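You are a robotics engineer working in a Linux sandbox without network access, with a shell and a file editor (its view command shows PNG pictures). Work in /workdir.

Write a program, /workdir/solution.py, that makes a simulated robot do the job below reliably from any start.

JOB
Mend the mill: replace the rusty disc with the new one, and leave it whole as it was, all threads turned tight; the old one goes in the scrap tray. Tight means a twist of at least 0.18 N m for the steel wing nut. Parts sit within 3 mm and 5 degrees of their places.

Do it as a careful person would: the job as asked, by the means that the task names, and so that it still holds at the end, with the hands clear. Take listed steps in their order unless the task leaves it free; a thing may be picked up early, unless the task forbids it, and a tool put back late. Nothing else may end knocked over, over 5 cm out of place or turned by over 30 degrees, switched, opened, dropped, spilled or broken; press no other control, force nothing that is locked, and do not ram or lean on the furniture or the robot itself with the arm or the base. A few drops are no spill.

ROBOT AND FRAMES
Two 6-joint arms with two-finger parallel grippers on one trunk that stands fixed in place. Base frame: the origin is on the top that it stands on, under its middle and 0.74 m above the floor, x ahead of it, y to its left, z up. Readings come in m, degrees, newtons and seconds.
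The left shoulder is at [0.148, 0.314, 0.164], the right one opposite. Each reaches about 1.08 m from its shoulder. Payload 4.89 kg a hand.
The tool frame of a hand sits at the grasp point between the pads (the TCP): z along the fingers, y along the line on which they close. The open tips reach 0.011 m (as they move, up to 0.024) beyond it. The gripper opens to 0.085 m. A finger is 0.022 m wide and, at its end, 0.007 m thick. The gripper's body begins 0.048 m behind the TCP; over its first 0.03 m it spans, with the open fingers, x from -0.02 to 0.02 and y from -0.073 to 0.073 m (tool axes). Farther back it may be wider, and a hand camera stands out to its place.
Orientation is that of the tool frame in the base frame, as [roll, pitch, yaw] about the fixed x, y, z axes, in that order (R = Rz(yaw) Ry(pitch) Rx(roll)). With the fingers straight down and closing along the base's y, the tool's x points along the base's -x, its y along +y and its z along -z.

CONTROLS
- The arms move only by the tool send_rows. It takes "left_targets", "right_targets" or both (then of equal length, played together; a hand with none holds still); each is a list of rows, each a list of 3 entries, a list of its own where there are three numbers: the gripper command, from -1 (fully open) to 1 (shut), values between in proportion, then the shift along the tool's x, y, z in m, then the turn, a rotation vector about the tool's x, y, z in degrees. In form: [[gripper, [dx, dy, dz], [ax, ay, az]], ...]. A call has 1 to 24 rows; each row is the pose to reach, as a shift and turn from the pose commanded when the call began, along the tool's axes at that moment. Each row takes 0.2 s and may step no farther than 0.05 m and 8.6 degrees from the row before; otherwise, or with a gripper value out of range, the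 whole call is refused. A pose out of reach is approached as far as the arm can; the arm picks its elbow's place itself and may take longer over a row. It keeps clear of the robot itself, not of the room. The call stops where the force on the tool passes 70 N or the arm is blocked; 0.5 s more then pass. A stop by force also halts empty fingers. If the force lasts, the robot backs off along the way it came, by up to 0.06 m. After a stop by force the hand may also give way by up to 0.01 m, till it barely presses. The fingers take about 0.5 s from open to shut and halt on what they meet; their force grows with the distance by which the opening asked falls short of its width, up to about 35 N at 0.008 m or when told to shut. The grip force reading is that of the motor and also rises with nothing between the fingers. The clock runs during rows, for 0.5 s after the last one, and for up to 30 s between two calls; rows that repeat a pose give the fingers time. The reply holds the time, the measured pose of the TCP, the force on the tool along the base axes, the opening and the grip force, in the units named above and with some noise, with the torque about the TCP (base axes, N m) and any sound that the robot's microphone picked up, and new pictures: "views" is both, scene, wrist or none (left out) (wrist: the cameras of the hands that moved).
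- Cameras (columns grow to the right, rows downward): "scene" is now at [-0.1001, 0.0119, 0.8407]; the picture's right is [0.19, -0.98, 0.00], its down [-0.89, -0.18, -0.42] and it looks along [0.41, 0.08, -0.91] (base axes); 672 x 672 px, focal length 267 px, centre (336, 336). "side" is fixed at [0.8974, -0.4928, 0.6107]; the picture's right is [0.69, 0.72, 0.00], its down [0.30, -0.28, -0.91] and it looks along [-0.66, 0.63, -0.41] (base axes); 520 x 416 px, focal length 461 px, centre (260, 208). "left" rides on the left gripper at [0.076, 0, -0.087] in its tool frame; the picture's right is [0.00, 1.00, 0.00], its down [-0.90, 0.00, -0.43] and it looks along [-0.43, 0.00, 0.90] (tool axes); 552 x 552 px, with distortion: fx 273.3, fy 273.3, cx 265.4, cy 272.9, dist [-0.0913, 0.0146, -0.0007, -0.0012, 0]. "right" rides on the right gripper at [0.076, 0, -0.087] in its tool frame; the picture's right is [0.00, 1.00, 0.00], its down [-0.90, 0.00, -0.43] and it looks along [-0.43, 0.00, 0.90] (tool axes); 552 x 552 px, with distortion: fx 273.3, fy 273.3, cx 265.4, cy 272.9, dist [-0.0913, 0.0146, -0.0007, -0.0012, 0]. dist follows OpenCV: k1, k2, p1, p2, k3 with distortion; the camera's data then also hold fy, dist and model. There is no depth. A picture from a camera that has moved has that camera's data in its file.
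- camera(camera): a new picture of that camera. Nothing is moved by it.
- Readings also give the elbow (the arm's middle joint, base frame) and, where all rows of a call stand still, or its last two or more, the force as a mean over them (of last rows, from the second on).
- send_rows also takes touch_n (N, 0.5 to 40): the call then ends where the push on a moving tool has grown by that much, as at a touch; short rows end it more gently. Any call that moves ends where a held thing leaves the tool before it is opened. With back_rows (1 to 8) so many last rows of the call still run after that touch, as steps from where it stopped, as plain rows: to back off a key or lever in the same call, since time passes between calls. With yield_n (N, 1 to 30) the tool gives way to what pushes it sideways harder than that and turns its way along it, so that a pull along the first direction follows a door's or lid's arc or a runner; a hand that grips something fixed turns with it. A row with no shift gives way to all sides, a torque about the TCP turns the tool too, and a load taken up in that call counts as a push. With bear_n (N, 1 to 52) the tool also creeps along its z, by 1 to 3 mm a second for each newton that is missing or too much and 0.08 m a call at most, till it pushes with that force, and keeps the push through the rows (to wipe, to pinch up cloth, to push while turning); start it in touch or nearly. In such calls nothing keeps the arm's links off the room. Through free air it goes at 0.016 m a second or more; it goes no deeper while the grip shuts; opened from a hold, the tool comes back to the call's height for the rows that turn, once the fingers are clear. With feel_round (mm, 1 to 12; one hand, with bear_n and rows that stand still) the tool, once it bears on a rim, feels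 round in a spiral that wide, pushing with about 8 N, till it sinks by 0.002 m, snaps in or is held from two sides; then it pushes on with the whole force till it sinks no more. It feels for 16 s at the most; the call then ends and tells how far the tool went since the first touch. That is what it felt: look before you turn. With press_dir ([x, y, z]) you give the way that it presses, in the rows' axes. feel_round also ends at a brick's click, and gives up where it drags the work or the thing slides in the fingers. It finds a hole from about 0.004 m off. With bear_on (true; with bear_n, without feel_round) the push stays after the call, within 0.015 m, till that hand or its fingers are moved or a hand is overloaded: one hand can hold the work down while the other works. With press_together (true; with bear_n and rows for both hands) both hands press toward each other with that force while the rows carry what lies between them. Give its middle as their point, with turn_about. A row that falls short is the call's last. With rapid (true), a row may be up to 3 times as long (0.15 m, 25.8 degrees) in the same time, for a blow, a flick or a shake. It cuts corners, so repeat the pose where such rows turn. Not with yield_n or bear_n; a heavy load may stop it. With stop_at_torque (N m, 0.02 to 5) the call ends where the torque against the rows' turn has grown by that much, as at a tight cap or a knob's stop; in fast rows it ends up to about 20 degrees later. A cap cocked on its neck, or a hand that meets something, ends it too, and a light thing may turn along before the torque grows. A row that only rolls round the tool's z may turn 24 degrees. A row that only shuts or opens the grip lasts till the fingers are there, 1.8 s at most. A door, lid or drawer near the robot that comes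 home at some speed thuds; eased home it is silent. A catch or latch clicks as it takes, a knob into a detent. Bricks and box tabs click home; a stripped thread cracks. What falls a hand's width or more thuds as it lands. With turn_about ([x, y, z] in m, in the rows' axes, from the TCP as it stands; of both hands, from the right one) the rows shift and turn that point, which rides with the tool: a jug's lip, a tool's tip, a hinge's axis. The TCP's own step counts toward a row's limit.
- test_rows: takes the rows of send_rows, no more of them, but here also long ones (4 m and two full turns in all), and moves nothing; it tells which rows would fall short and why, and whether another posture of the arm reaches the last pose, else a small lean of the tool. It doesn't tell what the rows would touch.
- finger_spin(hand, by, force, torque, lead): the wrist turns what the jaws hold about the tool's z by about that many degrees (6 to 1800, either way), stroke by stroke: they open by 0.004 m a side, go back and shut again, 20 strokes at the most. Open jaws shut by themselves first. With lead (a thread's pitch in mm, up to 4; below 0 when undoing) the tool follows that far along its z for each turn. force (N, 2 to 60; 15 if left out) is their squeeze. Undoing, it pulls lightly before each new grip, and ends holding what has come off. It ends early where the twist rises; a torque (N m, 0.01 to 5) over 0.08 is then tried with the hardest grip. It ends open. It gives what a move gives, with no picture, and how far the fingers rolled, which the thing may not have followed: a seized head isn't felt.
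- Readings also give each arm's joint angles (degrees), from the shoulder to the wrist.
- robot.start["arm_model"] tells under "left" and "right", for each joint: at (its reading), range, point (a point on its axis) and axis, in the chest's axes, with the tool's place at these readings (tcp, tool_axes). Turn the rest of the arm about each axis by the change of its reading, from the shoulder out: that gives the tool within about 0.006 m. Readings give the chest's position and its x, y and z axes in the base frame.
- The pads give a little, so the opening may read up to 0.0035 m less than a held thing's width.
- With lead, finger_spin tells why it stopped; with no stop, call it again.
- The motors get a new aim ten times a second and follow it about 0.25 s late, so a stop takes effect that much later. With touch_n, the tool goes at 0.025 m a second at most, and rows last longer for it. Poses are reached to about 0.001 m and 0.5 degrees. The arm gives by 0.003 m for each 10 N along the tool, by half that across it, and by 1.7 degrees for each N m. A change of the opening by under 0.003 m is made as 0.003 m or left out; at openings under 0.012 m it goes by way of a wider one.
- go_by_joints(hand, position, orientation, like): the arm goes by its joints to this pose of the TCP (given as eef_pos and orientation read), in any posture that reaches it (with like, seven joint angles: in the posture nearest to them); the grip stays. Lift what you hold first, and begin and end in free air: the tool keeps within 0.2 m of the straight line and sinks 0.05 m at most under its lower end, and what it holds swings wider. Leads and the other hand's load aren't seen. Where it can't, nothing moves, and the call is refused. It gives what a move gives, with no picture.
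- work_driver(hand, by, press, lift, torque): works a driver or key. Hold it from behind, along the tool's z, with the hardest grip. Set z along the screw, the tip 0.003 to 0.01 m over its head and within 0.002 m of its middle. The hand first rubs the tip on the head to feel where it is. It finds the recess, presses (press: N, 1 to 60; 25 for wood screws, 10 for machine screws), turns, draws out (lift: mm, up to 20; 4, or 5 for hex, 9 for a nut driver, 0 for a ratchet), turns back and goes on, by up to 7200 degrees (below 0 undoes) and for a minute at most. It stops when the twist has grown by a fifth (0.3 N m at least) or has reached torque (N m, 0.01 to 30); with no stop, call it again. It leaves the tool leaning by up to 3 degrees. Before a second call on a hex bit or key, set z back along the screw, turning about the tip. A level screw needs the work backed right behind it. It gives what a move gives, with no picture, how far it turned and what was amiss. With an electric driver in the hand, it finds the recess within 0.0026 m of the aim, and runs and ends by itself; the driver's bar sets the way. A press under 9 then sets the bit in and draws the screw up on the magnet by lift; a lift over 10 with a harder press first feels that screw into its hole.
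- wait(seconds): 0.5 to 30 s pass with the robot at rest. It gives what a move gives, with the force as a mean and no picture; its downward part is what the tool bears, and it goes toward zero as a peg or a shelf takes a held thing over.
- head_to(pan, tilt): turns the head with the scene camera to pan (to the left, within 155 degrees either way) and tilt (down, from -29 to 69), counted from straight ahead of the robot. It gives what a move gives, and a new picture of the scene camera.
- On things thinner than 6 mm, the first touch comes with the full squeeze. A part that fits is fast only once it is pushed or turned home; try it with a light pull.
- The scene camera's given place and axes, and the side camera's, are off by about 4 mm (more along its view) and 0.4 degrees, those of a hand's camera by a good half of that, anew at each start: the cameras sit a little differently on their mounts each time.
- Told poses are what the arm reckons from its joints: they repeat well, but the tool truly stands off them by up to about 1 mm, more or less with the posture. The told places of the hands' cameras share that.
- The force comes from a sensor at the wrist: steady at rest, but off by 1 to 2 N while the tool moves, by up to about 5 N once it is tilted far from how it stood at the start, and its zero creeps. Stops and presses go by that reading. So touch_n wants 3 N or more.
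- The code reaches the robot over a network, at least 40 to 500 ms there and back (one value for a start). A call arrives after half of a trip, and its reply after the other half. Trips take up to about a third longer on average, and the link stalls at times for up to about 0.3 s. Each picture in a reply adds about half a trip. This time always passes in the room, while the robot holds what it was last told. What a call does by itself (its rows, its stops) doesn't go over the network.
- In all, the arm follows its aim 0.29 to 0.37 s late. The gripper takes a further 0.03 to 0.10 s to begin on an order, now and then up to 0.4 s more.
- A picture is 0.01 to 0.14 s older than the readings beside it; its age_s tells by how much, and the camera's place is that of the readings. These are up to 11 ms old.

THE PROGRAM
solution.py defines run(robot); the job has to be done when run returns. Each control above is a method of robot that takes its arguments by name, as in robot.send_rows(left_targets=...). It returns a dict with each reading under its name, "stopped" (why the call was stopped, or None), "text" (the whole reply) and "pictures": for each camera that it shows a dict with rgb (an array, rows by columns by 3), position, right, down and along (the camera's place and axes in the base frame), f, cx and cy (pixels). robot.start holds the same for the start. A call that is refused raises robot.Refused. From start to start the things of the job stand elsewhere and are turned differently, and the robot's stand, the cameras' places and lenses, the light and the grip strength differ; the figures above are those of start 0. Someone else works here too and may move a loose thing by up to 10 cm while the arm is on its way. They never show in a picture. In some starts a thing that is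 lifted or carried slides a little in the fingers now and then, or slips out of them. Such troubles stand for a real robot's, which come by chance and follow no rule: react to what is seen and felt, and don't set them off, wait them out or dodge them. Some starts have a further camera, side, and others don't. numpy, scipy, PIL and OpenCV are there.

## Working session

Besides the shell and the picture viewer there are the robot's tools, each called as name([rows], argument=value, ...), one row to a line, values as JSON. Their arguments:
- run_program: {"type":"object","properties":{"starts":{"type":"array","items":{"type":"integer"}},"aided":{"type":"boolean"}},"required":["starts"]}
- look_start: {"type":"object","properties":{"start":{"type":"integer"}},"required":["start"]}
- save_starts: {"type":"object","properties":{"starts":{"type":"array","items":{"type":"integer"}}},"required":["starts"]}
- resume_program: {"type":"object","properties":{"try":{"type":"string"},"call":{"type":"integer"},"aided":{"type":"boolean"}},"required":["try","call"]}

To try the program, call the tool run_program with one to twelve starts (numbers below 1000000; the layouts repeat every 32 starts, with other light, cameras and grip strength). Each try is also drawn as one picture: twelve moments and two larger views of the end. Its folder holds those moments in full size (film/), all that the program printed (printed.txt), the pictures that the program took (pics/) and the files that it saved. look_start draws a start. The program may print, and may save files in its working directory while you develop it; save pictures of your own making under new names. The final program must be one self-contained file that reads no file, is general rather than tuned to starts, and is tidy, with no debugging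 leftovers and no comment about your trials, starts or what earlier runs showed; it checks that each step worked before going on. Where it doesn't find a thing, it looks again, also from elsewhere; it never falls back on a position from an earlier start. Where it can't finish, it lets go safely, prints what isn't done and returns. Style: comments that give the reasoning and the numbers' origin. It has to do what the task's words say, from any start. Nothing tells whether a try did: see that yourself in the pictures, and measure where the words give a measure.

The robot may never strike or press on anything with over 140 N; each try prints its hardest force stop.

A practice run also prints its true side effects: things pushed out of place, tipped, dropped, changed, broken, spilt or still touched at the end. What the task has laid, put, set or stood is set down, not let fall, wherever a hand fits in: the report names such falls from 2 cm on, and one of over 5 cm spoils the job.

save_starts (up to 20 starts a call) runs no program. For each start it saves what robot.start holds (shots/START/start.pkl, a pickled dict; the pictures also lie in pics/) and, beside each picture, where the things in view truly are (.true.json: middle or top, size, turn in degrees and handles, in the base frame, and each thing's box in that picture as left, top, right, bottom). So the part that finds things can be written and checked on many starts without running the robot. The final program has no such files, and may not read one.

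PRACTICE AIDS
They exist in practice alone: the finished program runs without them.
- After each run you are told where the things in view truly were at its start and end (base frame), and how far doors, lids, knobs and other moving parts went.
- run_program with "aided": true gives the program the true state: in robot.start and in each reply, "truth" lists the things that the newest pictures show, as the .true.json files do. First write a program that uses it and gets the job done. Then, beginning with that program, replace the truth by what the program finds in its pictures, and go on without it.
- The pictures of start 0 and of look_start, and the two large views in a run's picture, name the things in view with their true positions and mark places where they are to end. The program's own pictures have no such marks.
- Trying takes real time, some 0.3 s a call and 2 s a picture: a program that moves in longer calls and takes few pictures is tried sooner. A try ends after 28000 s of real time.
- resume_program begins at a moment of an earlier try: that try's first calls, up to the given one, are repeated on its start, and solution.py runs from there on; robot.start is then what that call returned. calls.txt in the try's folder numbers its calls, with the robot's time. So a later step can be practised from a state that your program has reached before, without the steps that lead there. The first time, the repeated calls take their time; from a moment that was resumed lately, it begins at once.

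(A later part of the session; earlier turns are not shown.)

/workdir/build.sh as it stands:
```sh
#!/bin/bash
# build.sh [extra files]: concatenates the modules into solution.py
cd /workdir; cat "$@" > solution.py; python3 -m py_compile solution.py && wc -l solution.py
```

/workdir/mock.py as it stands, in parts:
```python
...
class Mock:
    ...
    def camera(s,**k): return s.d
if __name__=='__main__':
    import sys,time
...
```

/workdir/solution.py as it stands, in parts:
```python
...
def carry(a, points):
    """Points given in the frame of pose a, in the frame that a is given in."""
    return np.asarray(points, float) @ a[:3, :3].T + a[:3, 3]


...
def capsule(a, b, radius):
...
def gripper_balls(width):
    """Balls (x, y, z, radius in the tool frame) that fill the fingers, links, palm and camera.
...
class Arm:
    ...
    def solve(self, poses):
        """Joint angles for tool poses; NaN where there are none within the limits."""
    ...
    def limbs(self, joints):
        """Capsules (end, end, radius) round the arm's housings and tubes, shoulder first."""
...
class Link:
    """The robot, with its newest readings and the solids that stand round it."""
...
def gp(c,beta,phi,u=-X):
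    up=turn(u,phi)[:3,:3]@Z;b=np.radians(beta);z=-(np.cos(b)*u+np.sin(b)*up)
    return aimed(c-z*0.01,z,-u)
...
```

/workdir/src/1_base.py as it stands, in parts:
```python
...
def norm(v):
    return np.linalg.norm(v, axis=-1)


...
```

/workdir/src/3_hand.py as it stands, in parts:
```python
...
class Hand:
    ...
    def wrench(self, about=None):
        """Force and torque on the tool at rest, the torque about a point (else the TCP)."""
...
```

View /workdir/v/a.png

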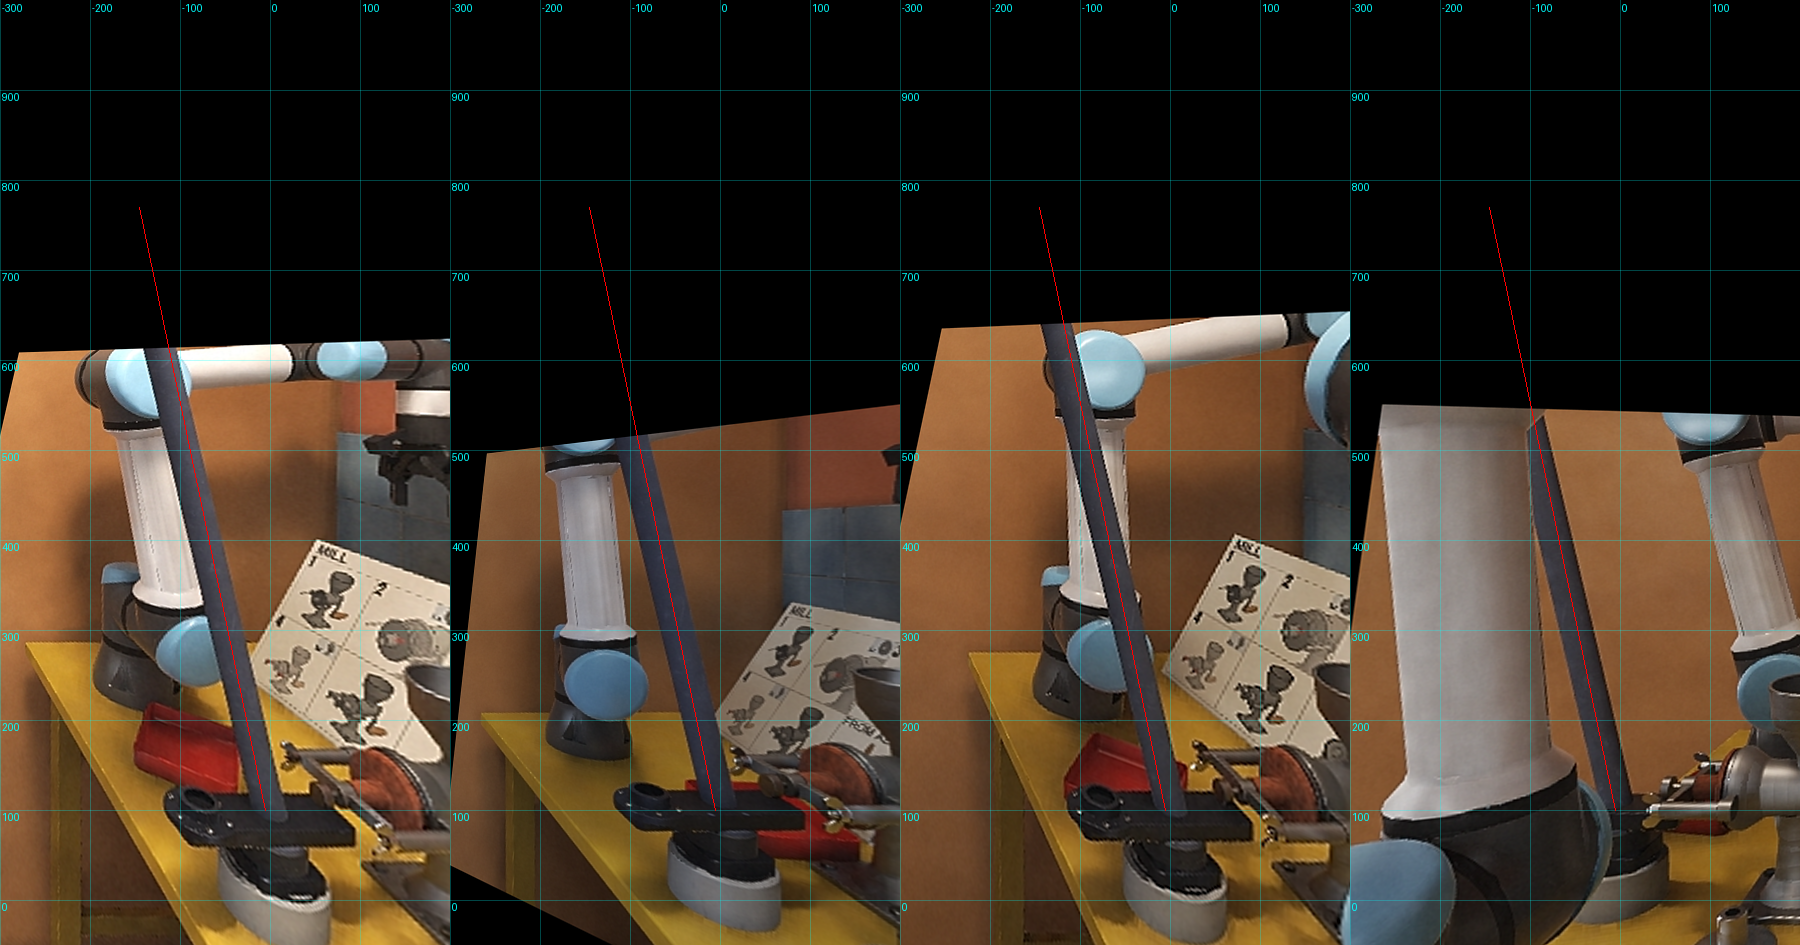

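```bash
cd /workdir; cat > t.py <<'E'
from mock import *
import re
ns={};exec(open('solution.py').read(),ns);globals().update(ns)
m=Mock(7,ns);L=Link(m);l,r=L.hands['left'],L.hands['right']
D=[]
for ln in open('runs/023_start7/printed.txt'):
    w=ln.split()
    if len(w)>4 and w[3] in('row','free,'): D.append((float(w[0]),int(w[1]),int(w[2]),int(w[4]) if w[3]=='row' else 24))
pole=capsule((0,0,.1),(-.16,0,.772),.015)
for y,b,ph,k in D:
    if k<2: continue
    P=[gp(np.array([0.11-0.005*(j-1),y,0.125]),b,ph) for j in (k-1,k)]
    q=r.arm.solve(P);limbs,tool=r.arm.limbs(q)
    t=np.linspace(0,1,12)[:,None]
    ga=np.min([[pole(a[i]+(b_[i]-a[i])*t).min()-rad for i in(0,1)] for a,b_,rad in limbs],0)
    B=gripper_balls(.03);gg=[(pole(carry(T,B[:,:3]))-B[:,3]).min() for T in tool]
    gb=[[pole(carry(T,(0,0,z))) for T in tool] for z in(-.06,-.08,-.1,-.12)]
    print(y,b,ph,k,'arm',(ga*1e3).round(0),'grip',(np.array(gg)*1e3).round(0),'axis',(np.array(gb)*1e3).round(0).tolist())
E
python3 t.py
```

```text
0.0 90 0 15 arm [32. 27.] grip [25. 21.] axis [[51.0, 46.0], [55.0, 51.0], [60.0, 55.0], [65.0, 60.0]]
0.0 75 0 10 arm [9. 4.] grip [17. 12.] axis [[57.0, 52.0], [56.0, 51.0], [56.0, 51.0], [55.0, 50.0]]
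0.0 70 0 7 arm [ 1. -4.] grip [18. 13.] axis [[65.0, 61.0], [63.0, 58.0], [61.0, 56.0], [59.0, 54.0]]
0.0 70 10 6 arm [ 0. -4.] grip [26. 22.] axis [[71.0, 66.0], [69.0, 64.0], [67.0, 63.0], [66.0, 61.0]]
0.0 70 20 5 arm [ 1. -3.] grip [39. 34.] axis [[77.0, 72.0], [76.0, 72.0], [76.0, 72.0], [77.0, 72.0]]
0.0 70 -20 9 arm [23. 19.] grip [22. 18.] axis [[58.0, 54.0], [58.0, 54.0], [59.0, 54.0], [60.0, 56.0]]
0.0 110 0 19 arm [66. 61.] grip [7. 4.] axis [[54.0, 49.0], [65.0, 60.0], [76.0, 71.0], [87.0, 82.0]]
0.0 90 35 17 arm [40. 37.] grip [11.  6.] axis [[52.0, 48.0], [62.0, 58.0], [73.0, 69.0], [84.0, 80.0]]
-0.06 90 0 22 arm [25. 22.] grip [-1. -6.] axis [[53.0, 51.0], [55.0, 53.0], [58.0, 55.0], [60.0, 58.0]]
-0.06 75 0 18 arm [9. 7.] grip [-2. -7.] axis [[53.0, 51.0], [53.0, 51.0], [53.0, 51.0], [53.0, 51.0]]
-0.06 70 0 17 arm [4. 3.] grip [-4. -9.] axis [[53.0, 51.0], [52.0, 50.0], [51.0, 49.0], [50.0, 48.0]]
-0.06 70 10 7 arm [ 2. -2.] grip [25. 21.] axis [[79.0, 75.0], [75.0, 71.0], [71.0, 67.0], [68.0, 63.0]]
-0.06 70 20 6 arm [ 2. -3.] grip [21. 16.] axis [[77.0, 73.0], [73.0, 68.0], [68.0, 63.0], [64.0, 59.0]]
-0.06 70 -20 24 arm [59. 60.] grip [5. 6.] axis [[68.0, 68.0], [74.0, 75.0], [81.0, 81.0], [87.0, 88.0]]
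-0.06 110 0 24 arm [59. 55.] grip [6. 3.] axis [[60.0, 57.0], [67.0, 63.0], [74.0, 71.0], [83.0, 79.0]]
-0.06 90 35 14 arm [37. 33.] grip [23. 19.] axis [[56.0, 51.0], [57.0, 52.0], [60.0, 56.0], [65.0, 61.0]]
0.06 90 0 21 arm [10.  6.] grip [ 3. -1.] axis [[55.0, 53.0], [58.0, 55.0], [61.0, 58.0], [63.0, 60.0]]
0.06 75 0 10 arm [-1. -5.] grip [37. 32.] axis [[79.0, 75.0], [78.0, 75.0], [78.0, 74.0], [77.0, 74.0]]
0.06 70 0 5 arm [ 0. -4.] grip [47. 43.] axis [[93.0, 89.0], [91.0, 87.0], [89.0, 86.0], [88.0, 84.0]]
0.06 70 10 4 arm [ 1. -2.] grip [62. 58.] axis [[104.0, 100.0], [104.0, 100.0], [104.0, 100.0], [105.0, 101.0]]
0.06 70 20 6 arm [ 3. -0.] grip [59. 54.] axis [[103.0, 100.0], [106.0, 103.0], [109.0, 106.0], [112.0, 110.0]]
0.06 70 -20 7 arm [ 3. -2.] grip [16. 12.] axis [[73.0, 69.0], [68.0, 63.0], [63.0, 59.0], [59.0, 54.0]]
0.06 110 0 24 arm [59. 55.] grip [6. 3.] axis [[60.0, 57.0], [67.0, 63.0], [74.0, 71.0], [83.0, 79.0]]
0.06 90 35 24 arm [64. 63.] grip [20. 20.] axis [[87.0, 86.0], [99.0, 98.0], [111.0, 110.0], [123.0, 122.0]]
0.16 90 0 24 arm [7. 4.] grip [78. 77.] axis [[147.0, 146.0], [147.0, 146.0], [148.0, 147.0], [149.0, 148.0]]
0.16 75 0 10 arm [8. 5.] grip [94. 92.] axis [[160.0, 158.0], [160.0, 158.0], [160.0, 158.0], [160.0, 158.0]]
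0.16 70 0 6 arm [6. 3.] grip [102.  99.] axis [[166.0, 164.0], [165.0, 163.0], [164.0, 162.0], [163.0, 161.0]]
0.16 70 10 24 arm [28. 29.] grip [90. 90.] axis [[156.0, 157.0], [160.0, 160.0], [163.0, 163.0], [166.0, 167.0]]
0.16 70 20 24 arm [66. 63.] grip [104. 105.] axis [[168.0, 168.0], [174.0, 174.0], [181.0, 181.0], [187.0, 187.0]]
0.16 55 30 24 arm [30. 27.] grip [116. 117.] axis [[175.0, 176.0], [184.0, 185.0], [193.0, 194.0], [203.0, 204.0]]
0.16 110 0 24 arm [67. 63.] grip [85. 83.] axis [[151.0, 150.0], [154.0, 153.0], [158.0, 156.0], [163.0, 161.0]]
0.16 90 35 24 arm [73. 73.] grip [120. 120.] axis [[186.0, 186.0], [198.0, 197.0], [210.0, 209.0], [222.0, 221.0]]
```

```bash
cd /workdir
cat > t_pawl.py <<'E'
import numpy as np,sys
def sim(LOOP,w,dx,dz,tau,L,mu,th0,loops=3,sub=16,th=7.0):
    """vectorised; angle th: 0 up, growing toward -a. returns advance of last loop, min lever, hub gap"""
    P=np.array(LOOP,float);n=len(P);t=np.arange(loops*n*sub+1)/sub
    cmd=np.stack([np.interp(t,np.arange(loops*n+1),np.r_[np.tile(P[:,k],loops),P[0,k]]) for k in(0,1)],1)
    off=np.stack([dx,dz],1);p=cmd[0]+off;ang=np.radians(th0).copy();lev=np.full(len(dx),99.);hub=lev.copy();marks=[]
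    R=np.array([[-th,0,0,60],[-13,0,6,60],[w,w+th,0,60],[w,w+13,6,60]],float)
    FC=np.array([[-th,0],[0,0],[-13,6],[w,0],[w+th,0],[w+13,6]],float)
    def contact(p,ang):
        e=np.stack([-np.sin(ang),np.cos(ang)],1);f=np.stack([-np.cos(ang),-np.sin(ang)],1)
        C=np.stack([s*L[:,None]*e+k*2*f for s in(1,-1) for k in(1,-1)],1)   # n,4,2
        Q=(C-p[:,None])[:,:,None]
        d=np.stack([Q[...,0]-R[:,0],R[:,1]-Q[...,0],Q[...,1]-R[:,2]],-1)   # n,4,4,3
        k=d.argmin(-1);pen1=d.min(-1).reshape(len(p),-1);N1=np.array([[-1.,0],[1,0],[0,-1]])[k].reshape(len(p),-1,2);C1=np.repeat(C,4,1)
        F=p[:,None]+FC;u=(F*e[:,None]).sum(-1);v=(F*f[:,None]).sum(-1)
        d1=L[:,None]-abs(u);d2=2-abs(v);pen2=np.minimum(d1,d2)
        N2=np.where((d1<d2)[...,None],-np.sign(u)[...,None]*e[:,None],-np.sign(v)[...,None]*f[:,None])
        pen=np.c_[pen1,pen2];N=np.concatenate([N1,N2],1);Cc=np.concatenate([C1,F],1);i=pen.argmax(1);j=np.arange(len(p))
        return pen[j,i],N[j,i],Cc[j,i]
    cr=lambda a,b:a[:,0]*b[:,1]-a[:,1]*b[:,0]
    for i in range(1,len(cmd)):
        v=(cmd[i]+off-p)*(1-np.exp(-0.2/sub/tau));p=p+v
        for it in range(2):
            pen,N,C=contact(p,ang);m=pen>0;arm=cr(C,N);dth=np.where(m,pen/np.where(abs(arm)<1,np.sign(arm)+1e-9,arm),0)
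            if it==0:
                T=np.stack([-N[:,1],N[:,0]],1);slip=(v*T).sum(1)-dth*cr(C,T)
                l=np.sign(arm)*(arm+mu*np.tanh(slip/(0.1*np.linalg.norm(v,axis=1)+1e-9))*cr(C,T))/np.hypot(1,mu)
                lev=np.where(m&(pen>0.02),np.minimum(lev,l),lev)
            ang=ang+np.clip(dth,-.2,.2)
        for r in R:
            hub=np.minimum(hub,np.hypot(np.maximum(np.maximum(p[:,0]+r[0],-p[:,0]-r[1]),0),np.maximum(p[:,1]+r[2],0))-6.75)
        if i%(n*sub)==0: marks.append(np.degrees(ang))
    return marks[-1]-marks[-2],lev,hub,marks[-1]
def report(LOOP,w,mu=0.7):
    g=np.arange(-4,4.1,1);DX,DZ=np.meshgrid(g,g[::-1]);dx,dz=DX.ravel(),DZ.ravel();o=np.ones(len(dx))
    out=[]
    for tau in(0.05,0.2):
        a,l,h,m=sim(LOOP,w,dx,dz,tau*o[:,None],17.5*o,mu,0*o)
        s=np.where(abs(a-180)>5,'  X',np.where(h<0,'  h',[f'{min(x,99):3.0f}' for x in l]));out.append(s.reshape(DX.shape));print('tau',tau,'end angle',m[len(m)//2]%180)
    for r1,r2 in zip(*out): print(''.join(r1),'   |',''.join(r2))
if __name__=='__main__':
    report([(-26,14),(-12,13),(-13,0),(-10,-8),(-5.5,-12),(-9,-3),(-13,9),(-29,10),(-39,12),(-46,8),(-48,4),(-44,12)],36)
    report([(-16,4),(-24,9),(-34,11.5),(-43,10),(-48,6),(-40,12),(-24,13),(-10.5,12),(-10.5,2),(-10.5,-8),(-10,-13),(-11,-4)],33)
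E
python3 t_pawl.py
```

```text
tau 0.05 end angle 76.69186830830637
tau 0.2 end angle 63.54865882176432
  X  X  X  X  X  h  X  X  h    |   X  X  X  X  X  X  X  X  X
  X  X  X  6  h  h  h  X  h    |   X  X  X  X  X  X  X  X  X
 -9  X  5  6  h  h  h  X  h    |   X  X  X  X  X  X  X  X  X
  X -4  6  7  h  h  h  h  h    |   X  X  X  X  X  X  X  X  X
  X  5  6  7  h  h  h  X  h    |   X  X  X  X -9  h  h  h  X
  X  6  7  8  h  h  h  X  h    |   X  X  X  X  h  h  h  h  h
  X  6  7  h  h  h  h  X  h    |   X  X  h  h  X  X  X  X  X
  X  7  h  h  h  h  h  h  h    |   X  X  X  X  X  h  h  h  h
  X  h  h  h  h  h  h  h  h    |   h  X  X  h  h  h  h  h  h
tau 0.05 end angle 147.25201415904036
tau 0.2 end angle 136.09056256755434
  X  X -9 -9 -9-10  X -9  h    |   X  X  X  X  X  X  X  X  X
  X -9 -9 -9 -6  X-10  3  h    |   X  X  X  X  X -9 -9  X  X
 -9 -8 -9  X -7  X-10-10  h    |   X  X  X -9 -9 -9 -9-10  X
 -9 -9 -8  3 -6  X-10 -9  h    |   X  X -9 -9 -9 -9 -9  X  h
 -9 -9 -9  4 -7  X-10  5  h    |   X -9 -9 -9-10-10-10-10  h
 -9 -9 -9  5 -6-10  6  5  h    |   X -9 -9-10-10  X  X  X  h
 -9 -9  3  2 -7 -9  6  h  h    |   X -9-10  X  X  X  X  X  X
 -9  X -8 -8 -8  h  h  h  h    |   h  h  X  X  X  h  h  h  X
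  h  h  h  h  h  h  h  h  h    |   h  X  h  h  h  h  h  h  h
```

```bash
cd /workdir && ls && wc -l src/*
```

```text
__pycache__
build.sh
e1.py
e10.py
e11.py
e12.py
e13.py
e14.py
e15.py
e2.py
e3.py
e4.py
e5.py
e6.py
e7.py
e8.py
e9.py
kin.py
last.sh
lib0.py
mock.py
mont.py
pics
runs
shots
solution.py
src
start0
t.py
t_kin.py
t_pawl.py
tab.py
v
vis.py
x_gap.py
  107 src/1_base.py
  221 src/2_arm.py
  130 src/3_hand.py
  458 total
```

```bash
cd /workdir && cat src/1_base.py src/2_arm.py
```

```text
import cv2
import numpy as np
from scipy import ndimage
from scipy.spatial.transform import Rotation

# Lengths are in metres and angles in degrees; a pose is a 4 x 4 matrix.
MM = 0.001
X, Y, Z = np.eye(3)


class Trouble(Exception):
    """A step can't be done; the text says why."""


class Dropped(Trouble):
    """What the hand carried has left it."""


# ---------------------------------------------------------------- geometry

def norm(v):
    return np.linalg.norm(v, axis=-1)


def unit(v):
    v = np.asarray(v, float)
    return v / np.maximum(norm(v), 1e-12)[..., None]


def pose(place=(0, 0, 0), axes=np.eye(3)):
    result = np.eye(4)
    result[:3, :3], result[:3, 3] = axes, place
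    return result


def shift(x=0.0, y=0.0, z=0.0):
    return pose((x, y, z))


def turn(axis, angle):
    return pose(axes=Rotation.from_rotvec(unit(axis) * np.radians(angle)).as_matrix())


def aimed(place, z, x):
    """The pose whose z is given and whose x is as near as can be to the one given."""
    z = unit(z)
    x = unit(x - z * np.dot(x, z))
    return pose(place, np.column_stack([x, np.cross(z, x), z]))


def inverse(a):
    return np.linalg.inv(a)


def carry(a, points):
    """Points given in the frame of pose a, in the frame that a is given in."""
    return np.asarray(points, float) @ a[:3, :3].T + a[:3, 3]


def twist(a):
    """The rotation vector of a pose."""
    return np.degrees(Rotation.from_matrix(a[:3, :3]).as_rotvec())


def straight(a, b, step, angle=8.0):
    """Evenly spaced poses on the straight way from a (left out) to b."""
    move, spin = b[:3, 3] - a[:3, 3], twist(inverse(a) @ b)
    count = int(max(1, np.ceil(norm(move) / step), np.ceil(norm(spin) / angle)))
    return [pose(move * t) @ a @ turn(spin, norm(spin) * t) for t in np.arange(1, count + 1) / count]


# A solid is a function that gives the signed distance of points from it.

def capsule(a, b, radius):
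    a, way = np.asarray(a, float), np.subtract(b, a)

    def distance(points):
        off = points - a
        part = np.clip(off @ way / max(way @ way, 1e-12), 0, 1)
        return norm(off - part[..., None] * way) - radius
    return distance


def _outside(*beyond):
    """Distance from a body, given how far points lie beyond each of its square-set faces."""
    beyond = np.stack(beyond)
    return np.sqrt((np.maximum(beyond, 0) ** 2).sum(0)) + np.minimum(beyond.max(0), 0)


def cylinder(a, b, radius):
    middle, axis, half = np.add(a, b) / 2, unit(np.subtract(b, a)), norm(np.subtract(b, a)) / 2

    def distance(points):
        off = points - middle
        along = off @ axis
        return _outside(np.abs(along) - half, norm(off - along[..., None] * axis) - radius)
    return distance


def box(frame, low, high):
    back, middle, half = inverse(frame), np.add(low, high) / 2, np.subtract(high, low) / 2

    def distance(points):
        return _outside(*np.moveaxis(np.abs(carry(back, points) - middle) - half, -1, 0))
    return distance


# ---------------------------------------------------------------- the robot's shape

FULL_WIDTH = 0.085
# The hand camera in the tool frame (data sheet): x is the picture's right, z the view.
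CAMERA = aimed((0.076, 0, -0.087), (-0.43, 0, 0.903), Y)
# The controller refuses poses that bring the arm nearer than this to the robot itself.
SELF_GAP = 0.010


def tip_reach(width):
    """How far the finger tips stand beyond the TCP: they swing on a parallelogram."""
    return np.interp(width, (0, 0.026, 0.043, 0.064, 0.085), (0.0242, 0.0242, 0.0223, 0.0181, 0.0111))


def gripper_balls(width):
    """Balls (x, y, z, radius in the tool frame) that fill the fingers, links, palm and camera.

    The outline is that of the data sheet, refined with side views of one hand from the other.
    """
    half, tip = width / 2 / MM, tip_reach(width) / MM
    joint, knee = np.array([half + 19, tip - 52]), np.array([53 + half * 0.24, -62 - half * 0.4])
    balls = [(0, 0, -68, 20), (0, 0, -95, 24), (0, 0, -122, 38), (0, 0, -145, 38), (58, 0, -113, 14)]
    for side in (-1, 1):
        balls += [(83, side * 6, -101, 19), (0, side * 26, -80, 20)]
        for x in (-1, 1):
            balls += [(x * 7, side * (half + 3.5), tip - 4, 4.5)]
            balls += [(x * 4.5, side * (half + 6.5), tip - back, 7) for back in (13, 24, 35)]
            balls += [(x * 8, side * y, z, 12) for y, z in (joint, (joint + knee) / 2, knee, (50, -88))]
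    return np.array(balls) * MM


def post_solids():
    """The camera post, which is part of the robot: foot, plate, leaning pole and head."""
    return [cylinder((0, 0, 0), (0, 0, 0.08), 0.05),
            box(pose(), (-0.115, -0.026, 0.08), (0.075, 0.026, 0.10)),
            capsule((-0.005, 0, 0.10), (-0.145, 0, 0.77), 0.018),
            capsule((-0.15, 0, 0.84), (-0.12, 0, 0.84), 0.12)]


class Arm:
    """Kinematics of one arm, for many postures at once.

    Both are the same six-joint arm with three parallel axes, the left one mirrored. Only
    the posture of the start is used (arm ahead, elbow up, wrist not flipped), so that every
    way can be sent as plain rows.
    """

    def __init__(self, start, name):
        model = start["arm_model"][name]
        real = [0, 1, 3, 4, 5, 6]                      # the third entry is no joint
        at = np.array(model["point"])[real] + start["chest position"]
        across = np.array(model["axis"][1])
        self.mirror = np.array([1.0, -np.sign(at[0, 1]), 1.0])
        self.shoulder = at[0]
        self.upper, self.fore = (norm(v - across * (v @ across)) for v in (at[2] - at[1], at[3] - at[2]))
        self.aside = abs((at[4] - at[0]) @ across)
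        self.wrist = norm(at[5] - at[4]) / np.sqrt(2)  # the last point lies as far along the tool
        self.tool = norm(np.add(model["tcp"], start["chest position"]) - at[5]) + self.wrist
        self.limits = np.array(model["range"])[real] + [4, -4]
        self.limits[4] = 14, 166                       # away from the wrist's dead points
        self.limits[2, 0] = 15                         # and from the stretched elbow

    def chain(self, joints):
        """Elbow, the three wrist points, the parallel axes' direction and the tool's pose."""
        q = np.radians(np.atleast_2d(joints)).T[..., None]
        ahead, across = np.cos(q[0]) * X + np.sin(q[0]) * Y, np.cos(q[0]) * Y - np.sin(q[0]) * X

        def leaning(angle):
            return np.sin(angle) * ahead + np.cos(angle) * Z
        link = leaning(q[1] + q[2] - q[3] + np.pi / 2)
        z = np.cos(q[4]) * across + np.sin(q[4]) * leaning(q[1] + q[2] - q[3] + np.pi)
        x = -np.cos(q[5]) * link - np.sin(q[5]) * np.cross(z, link)
        elbow = self.upper * leaning(q[1])
        first = elbow + self.fore * leaning(q[1] + q[2])
        second = first + self.aside * across
        third = second + self.wrist * link
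        points = [self.shoulder + p * self.mirror for p in (elbow, first, second, third, third + self.tool * z)]
        x, z = x * self.mirror, z * self.mirror
        tool = np.tile(np.eye(4), (len(x), 1, 1))
        tool[:, :3] = np.stack([x, np.cross(z, x), z, points[4]], -1)
        return points[:4], across * self.mirror, tool

    def tools(self, joints):
        return self.chain(joints)[2]

    def solve(self, poses):
        """Joint angles for tool poses; NaN where there are none within the limits."""
        poses = np.asarray(poses).reshape(-1, 4, 4)
        x, z = poses[:, :3, 0] * self.mirror, poses[:, :3, 2] * self.mirror
        third = (poses[:, :3, 3] - self.shoulder) * self.mirror - self.tool * z
        with np.errstate(invalid="ignore", divide="ignore"):
            q0 = np.arctan2(third[:, 1], third[:, 0]) - np.arcsin(self.aside / norm(third[:, :2]))
            ahead = np.column_stack([np.cos(q0), np.sin(q0), 0 * q0])
            across = np.cross(Z, ahead)
            link = unit(np.cross(z, across))
            second = third - self.wrist * link
            out, up = (second * ahead).sum(1), second[:, 2]
            q2 = np.arccos((out ** 2 + up ** 2 - self.upper ** 2 - self.fore ** 2) / (2 * self.upper * self.fore))
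            q1 = np.arctan2(out, up) - np.arctan2(self.fore * np.sin(q2), self.upper + self.fore * np.cos(q2))
            q3 = q1 + q2 + np.pi / 2 - np.arctan2((link * ahead).sum(1), link[:, 2])
            q4 = np.arccos((z * across).sum(1))
            q5 = np.arctan2(-(x * np.cross(z, link)).sum(1), -(x * link).sum(1))
            middle = self.limits.mean(1)
            joints = (np.degrees(np.column_stack([q0, q1, q2, q3, q4, q5])) - middle + 180) % 360 - 180 + middle
            joints[~((joints >= self.limits[:, 0]) & (joints <= self.limits[:, 1])).all(1)] = np.nan
        return joints

    def limbs(self, joints):
        """Capsules (end, end, radius) round the arm's housings and tubes, shoulder first."""
        (elbow, first, second, third), across, tool = self.chain(joints)
        link, z = unit(third - second), tool[:, :3, 2]
        return [(self.shoulder + 0.04 * across, self.shoulder + 0.155 * across, 0.063),
                (self.shoulder + 0.138 * across, elbow + 0.138 * across, 0.052),
                (elbow + 0.01 * across, elbow + 0.155 * across, 0.063),
                (elbow + 0.007 * across, first + 0.007 * across, 0.042),
                (first - 0.015 * across, second, 0.042),
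                (second - 0.02 * link, third, 0.042),
                (third - 0.02 * z, third + 0.085 * z, 0.041)], tool

    def foot(self):
        return capsule(self.shoulder * (1, 1, 0), self.shoulder + 0.01 * Z, 0.07)

    def solids(self, joints, width):
        """The whole arm as an obstacle for the other one."""
        limbs, tool = self.limbs(joints)
        hand = [(carry(tool[0], (0, -0.045, -0.07)), carry(tool[0], (0, 0.045, -0.07)), 0.04),
                (carry(tool[0], (0, 0, -0.13)), carry(tool[0], (0.083, 0, -0.101)), 0.035),
                (carry(tool[0], (0, -width / 2, 0)), carry(tool[0], (0, width / 2, 0)), 0.03)]
        return [self.foot()] + [capsule(a[0], b[0], r) for a, b, r in limbs] + [capsule(*c) for c in hand]

    def room(self, joints, balls, body, things):
        """The least gap round the arm in each posture; -1 for postures that don't exist.

        balls ride on the tool, body holds the solids of the rest of the robot and things
        those of the room.
        """
        joints = np.atleast_2d(joints)
        gap, real = np.full(len(joints), -1.0), ~np.isnan(joints[:, 0])
        if not real.any():
            return gap
        limbs, tool = self.limbs(joints[real])
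        points, radii = [], []
        for (a, b, radius), count in zip(limbs, (3, 11, 4, 11, 5, 5, 5)):
            points.append(a[:, None] + (b - a)[:, None] * np.linspace(0, 1, count)[:, None])
            radii += [radius] * count
        points.append(np.einsum("nij,kj->nki", tool[:, :3, :3], balls[:, :3]) + tool[:, None, :3, 3])
        points, radii = np.concatenate(points, 1), np.r_[radii, balls[:, 3]]
        gaps = [(solid(points) - radii).min(1) - SELF_GAP for solid in body]
        gaps += [(solid(points) - radii).min(1) for solid in things]
        # Against its own limbs: wrist and hand can meet foot and upper arm, the hand the forearm too.
        wrist, hand = -len(balls) - 15, -len(balls)
        gaps.append((self.foot()(points[:, wrist:]) - radii[wrist:]).min(1) - SELF_GAP)
        for (a, b, radius), begin in zip(limbs, (wrist, wrist, hand, hand)):
            off, way = points[:, begin:] - a[:, None], (b - a)[:, None]
            part = np.clip((off * way).sum(2) / (way * way).sum(2), 0, 1)
            gaps.append((norm(off - part[..., None] * way) - radii[begin:]).min(1) - radius - SELF_GAP)
        gap[real] = np.min(gaps, 0)
        return gap


# How far (m) the hand can move for a degree of each joint, roughly: for spacing the checks.
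SWEEP = np.radians([0.6, 0.7, 0.55, 0.3, 0.26, 0.1])


def between(a, b, step=0.012):
    """Postures from a (left out) to b."""
    count = int(max(1, np.ceil(norm((b - a) * SWEEP) / step)))
    return a + (b - a) * (np.arange(1, count + 1) / count)[:, None]


def plan(start, goal, room, limits):
    """A list of postures from start to goal that keeps clear, or None.

    Two trees of straight joint moves are grown towards each other, then the corners are cut.
    A wide berth is tried first; near the ends no more is asked than the ends themselves have.
    """
    ends = np.array([start, goal])
    at_ends = room(ends) - 0.002
    random = np.random.default_rng(0)
    for berth in (0.03, 0.018, 0.008):
        def blocked(way):
            near = at_ends + 0.15 * np.maximum(norm((way[:, None] - ends) * SWEEP) - 0.04, 0)
            return room(way) < np.minimum(berth, near.min(1))

        def grow(tree, towards):
            index = int(np.argmin(norm((np.array([q for q, _ in tree]) - towards) * SWEEP)))
            way = between(tree[index][0], towards)
            bad = blocked(way)
            reach = int(np.argmax(bad)) - 2 if bad.any() else len(way)
            if reach > 0:
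                tree.append((way[reach - 1], index))
            return reach > 0, not bad.any()

        def branch(tree):
            way, index = [], len(tree) - 1
            while index is not None:
                way.append(tree[index][0])
                index = tree[index][1]
            return way

        trees = [(start, None)], [(goal, None)]
        met = grow(trees[0], goal)[1]
        for count in range(400):
            if met:
                break
            one, other = trees[count % 2], trees[1 - count % 2]
            sample = start + (goal - start) * random.random() + random.normal(size=6) * (15 + count / 8)
            if grow(one, np.clip(sample, *limits.T))[0]:
                met = grow(other, one[-1][0])[1]
        if met:
            corners = branch(trees[0])[::-1] + branch(trees[1])[1:]
            way = np.vstack([[start]] + [between(a, b) for a, b in zip(corners, corners[1:])])
            for _ in range(60 if len(corners) > 2 else 0):
                i, j = np.sort(random.integers(len(way), size=2))
                cut = between(way[i], way[j])
                if len(cut) < j - i and not blocked(cut).any():
                    way = np.vstack([way[:i + 1], cut, way[j + 1:]])
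            return way
    return None
```

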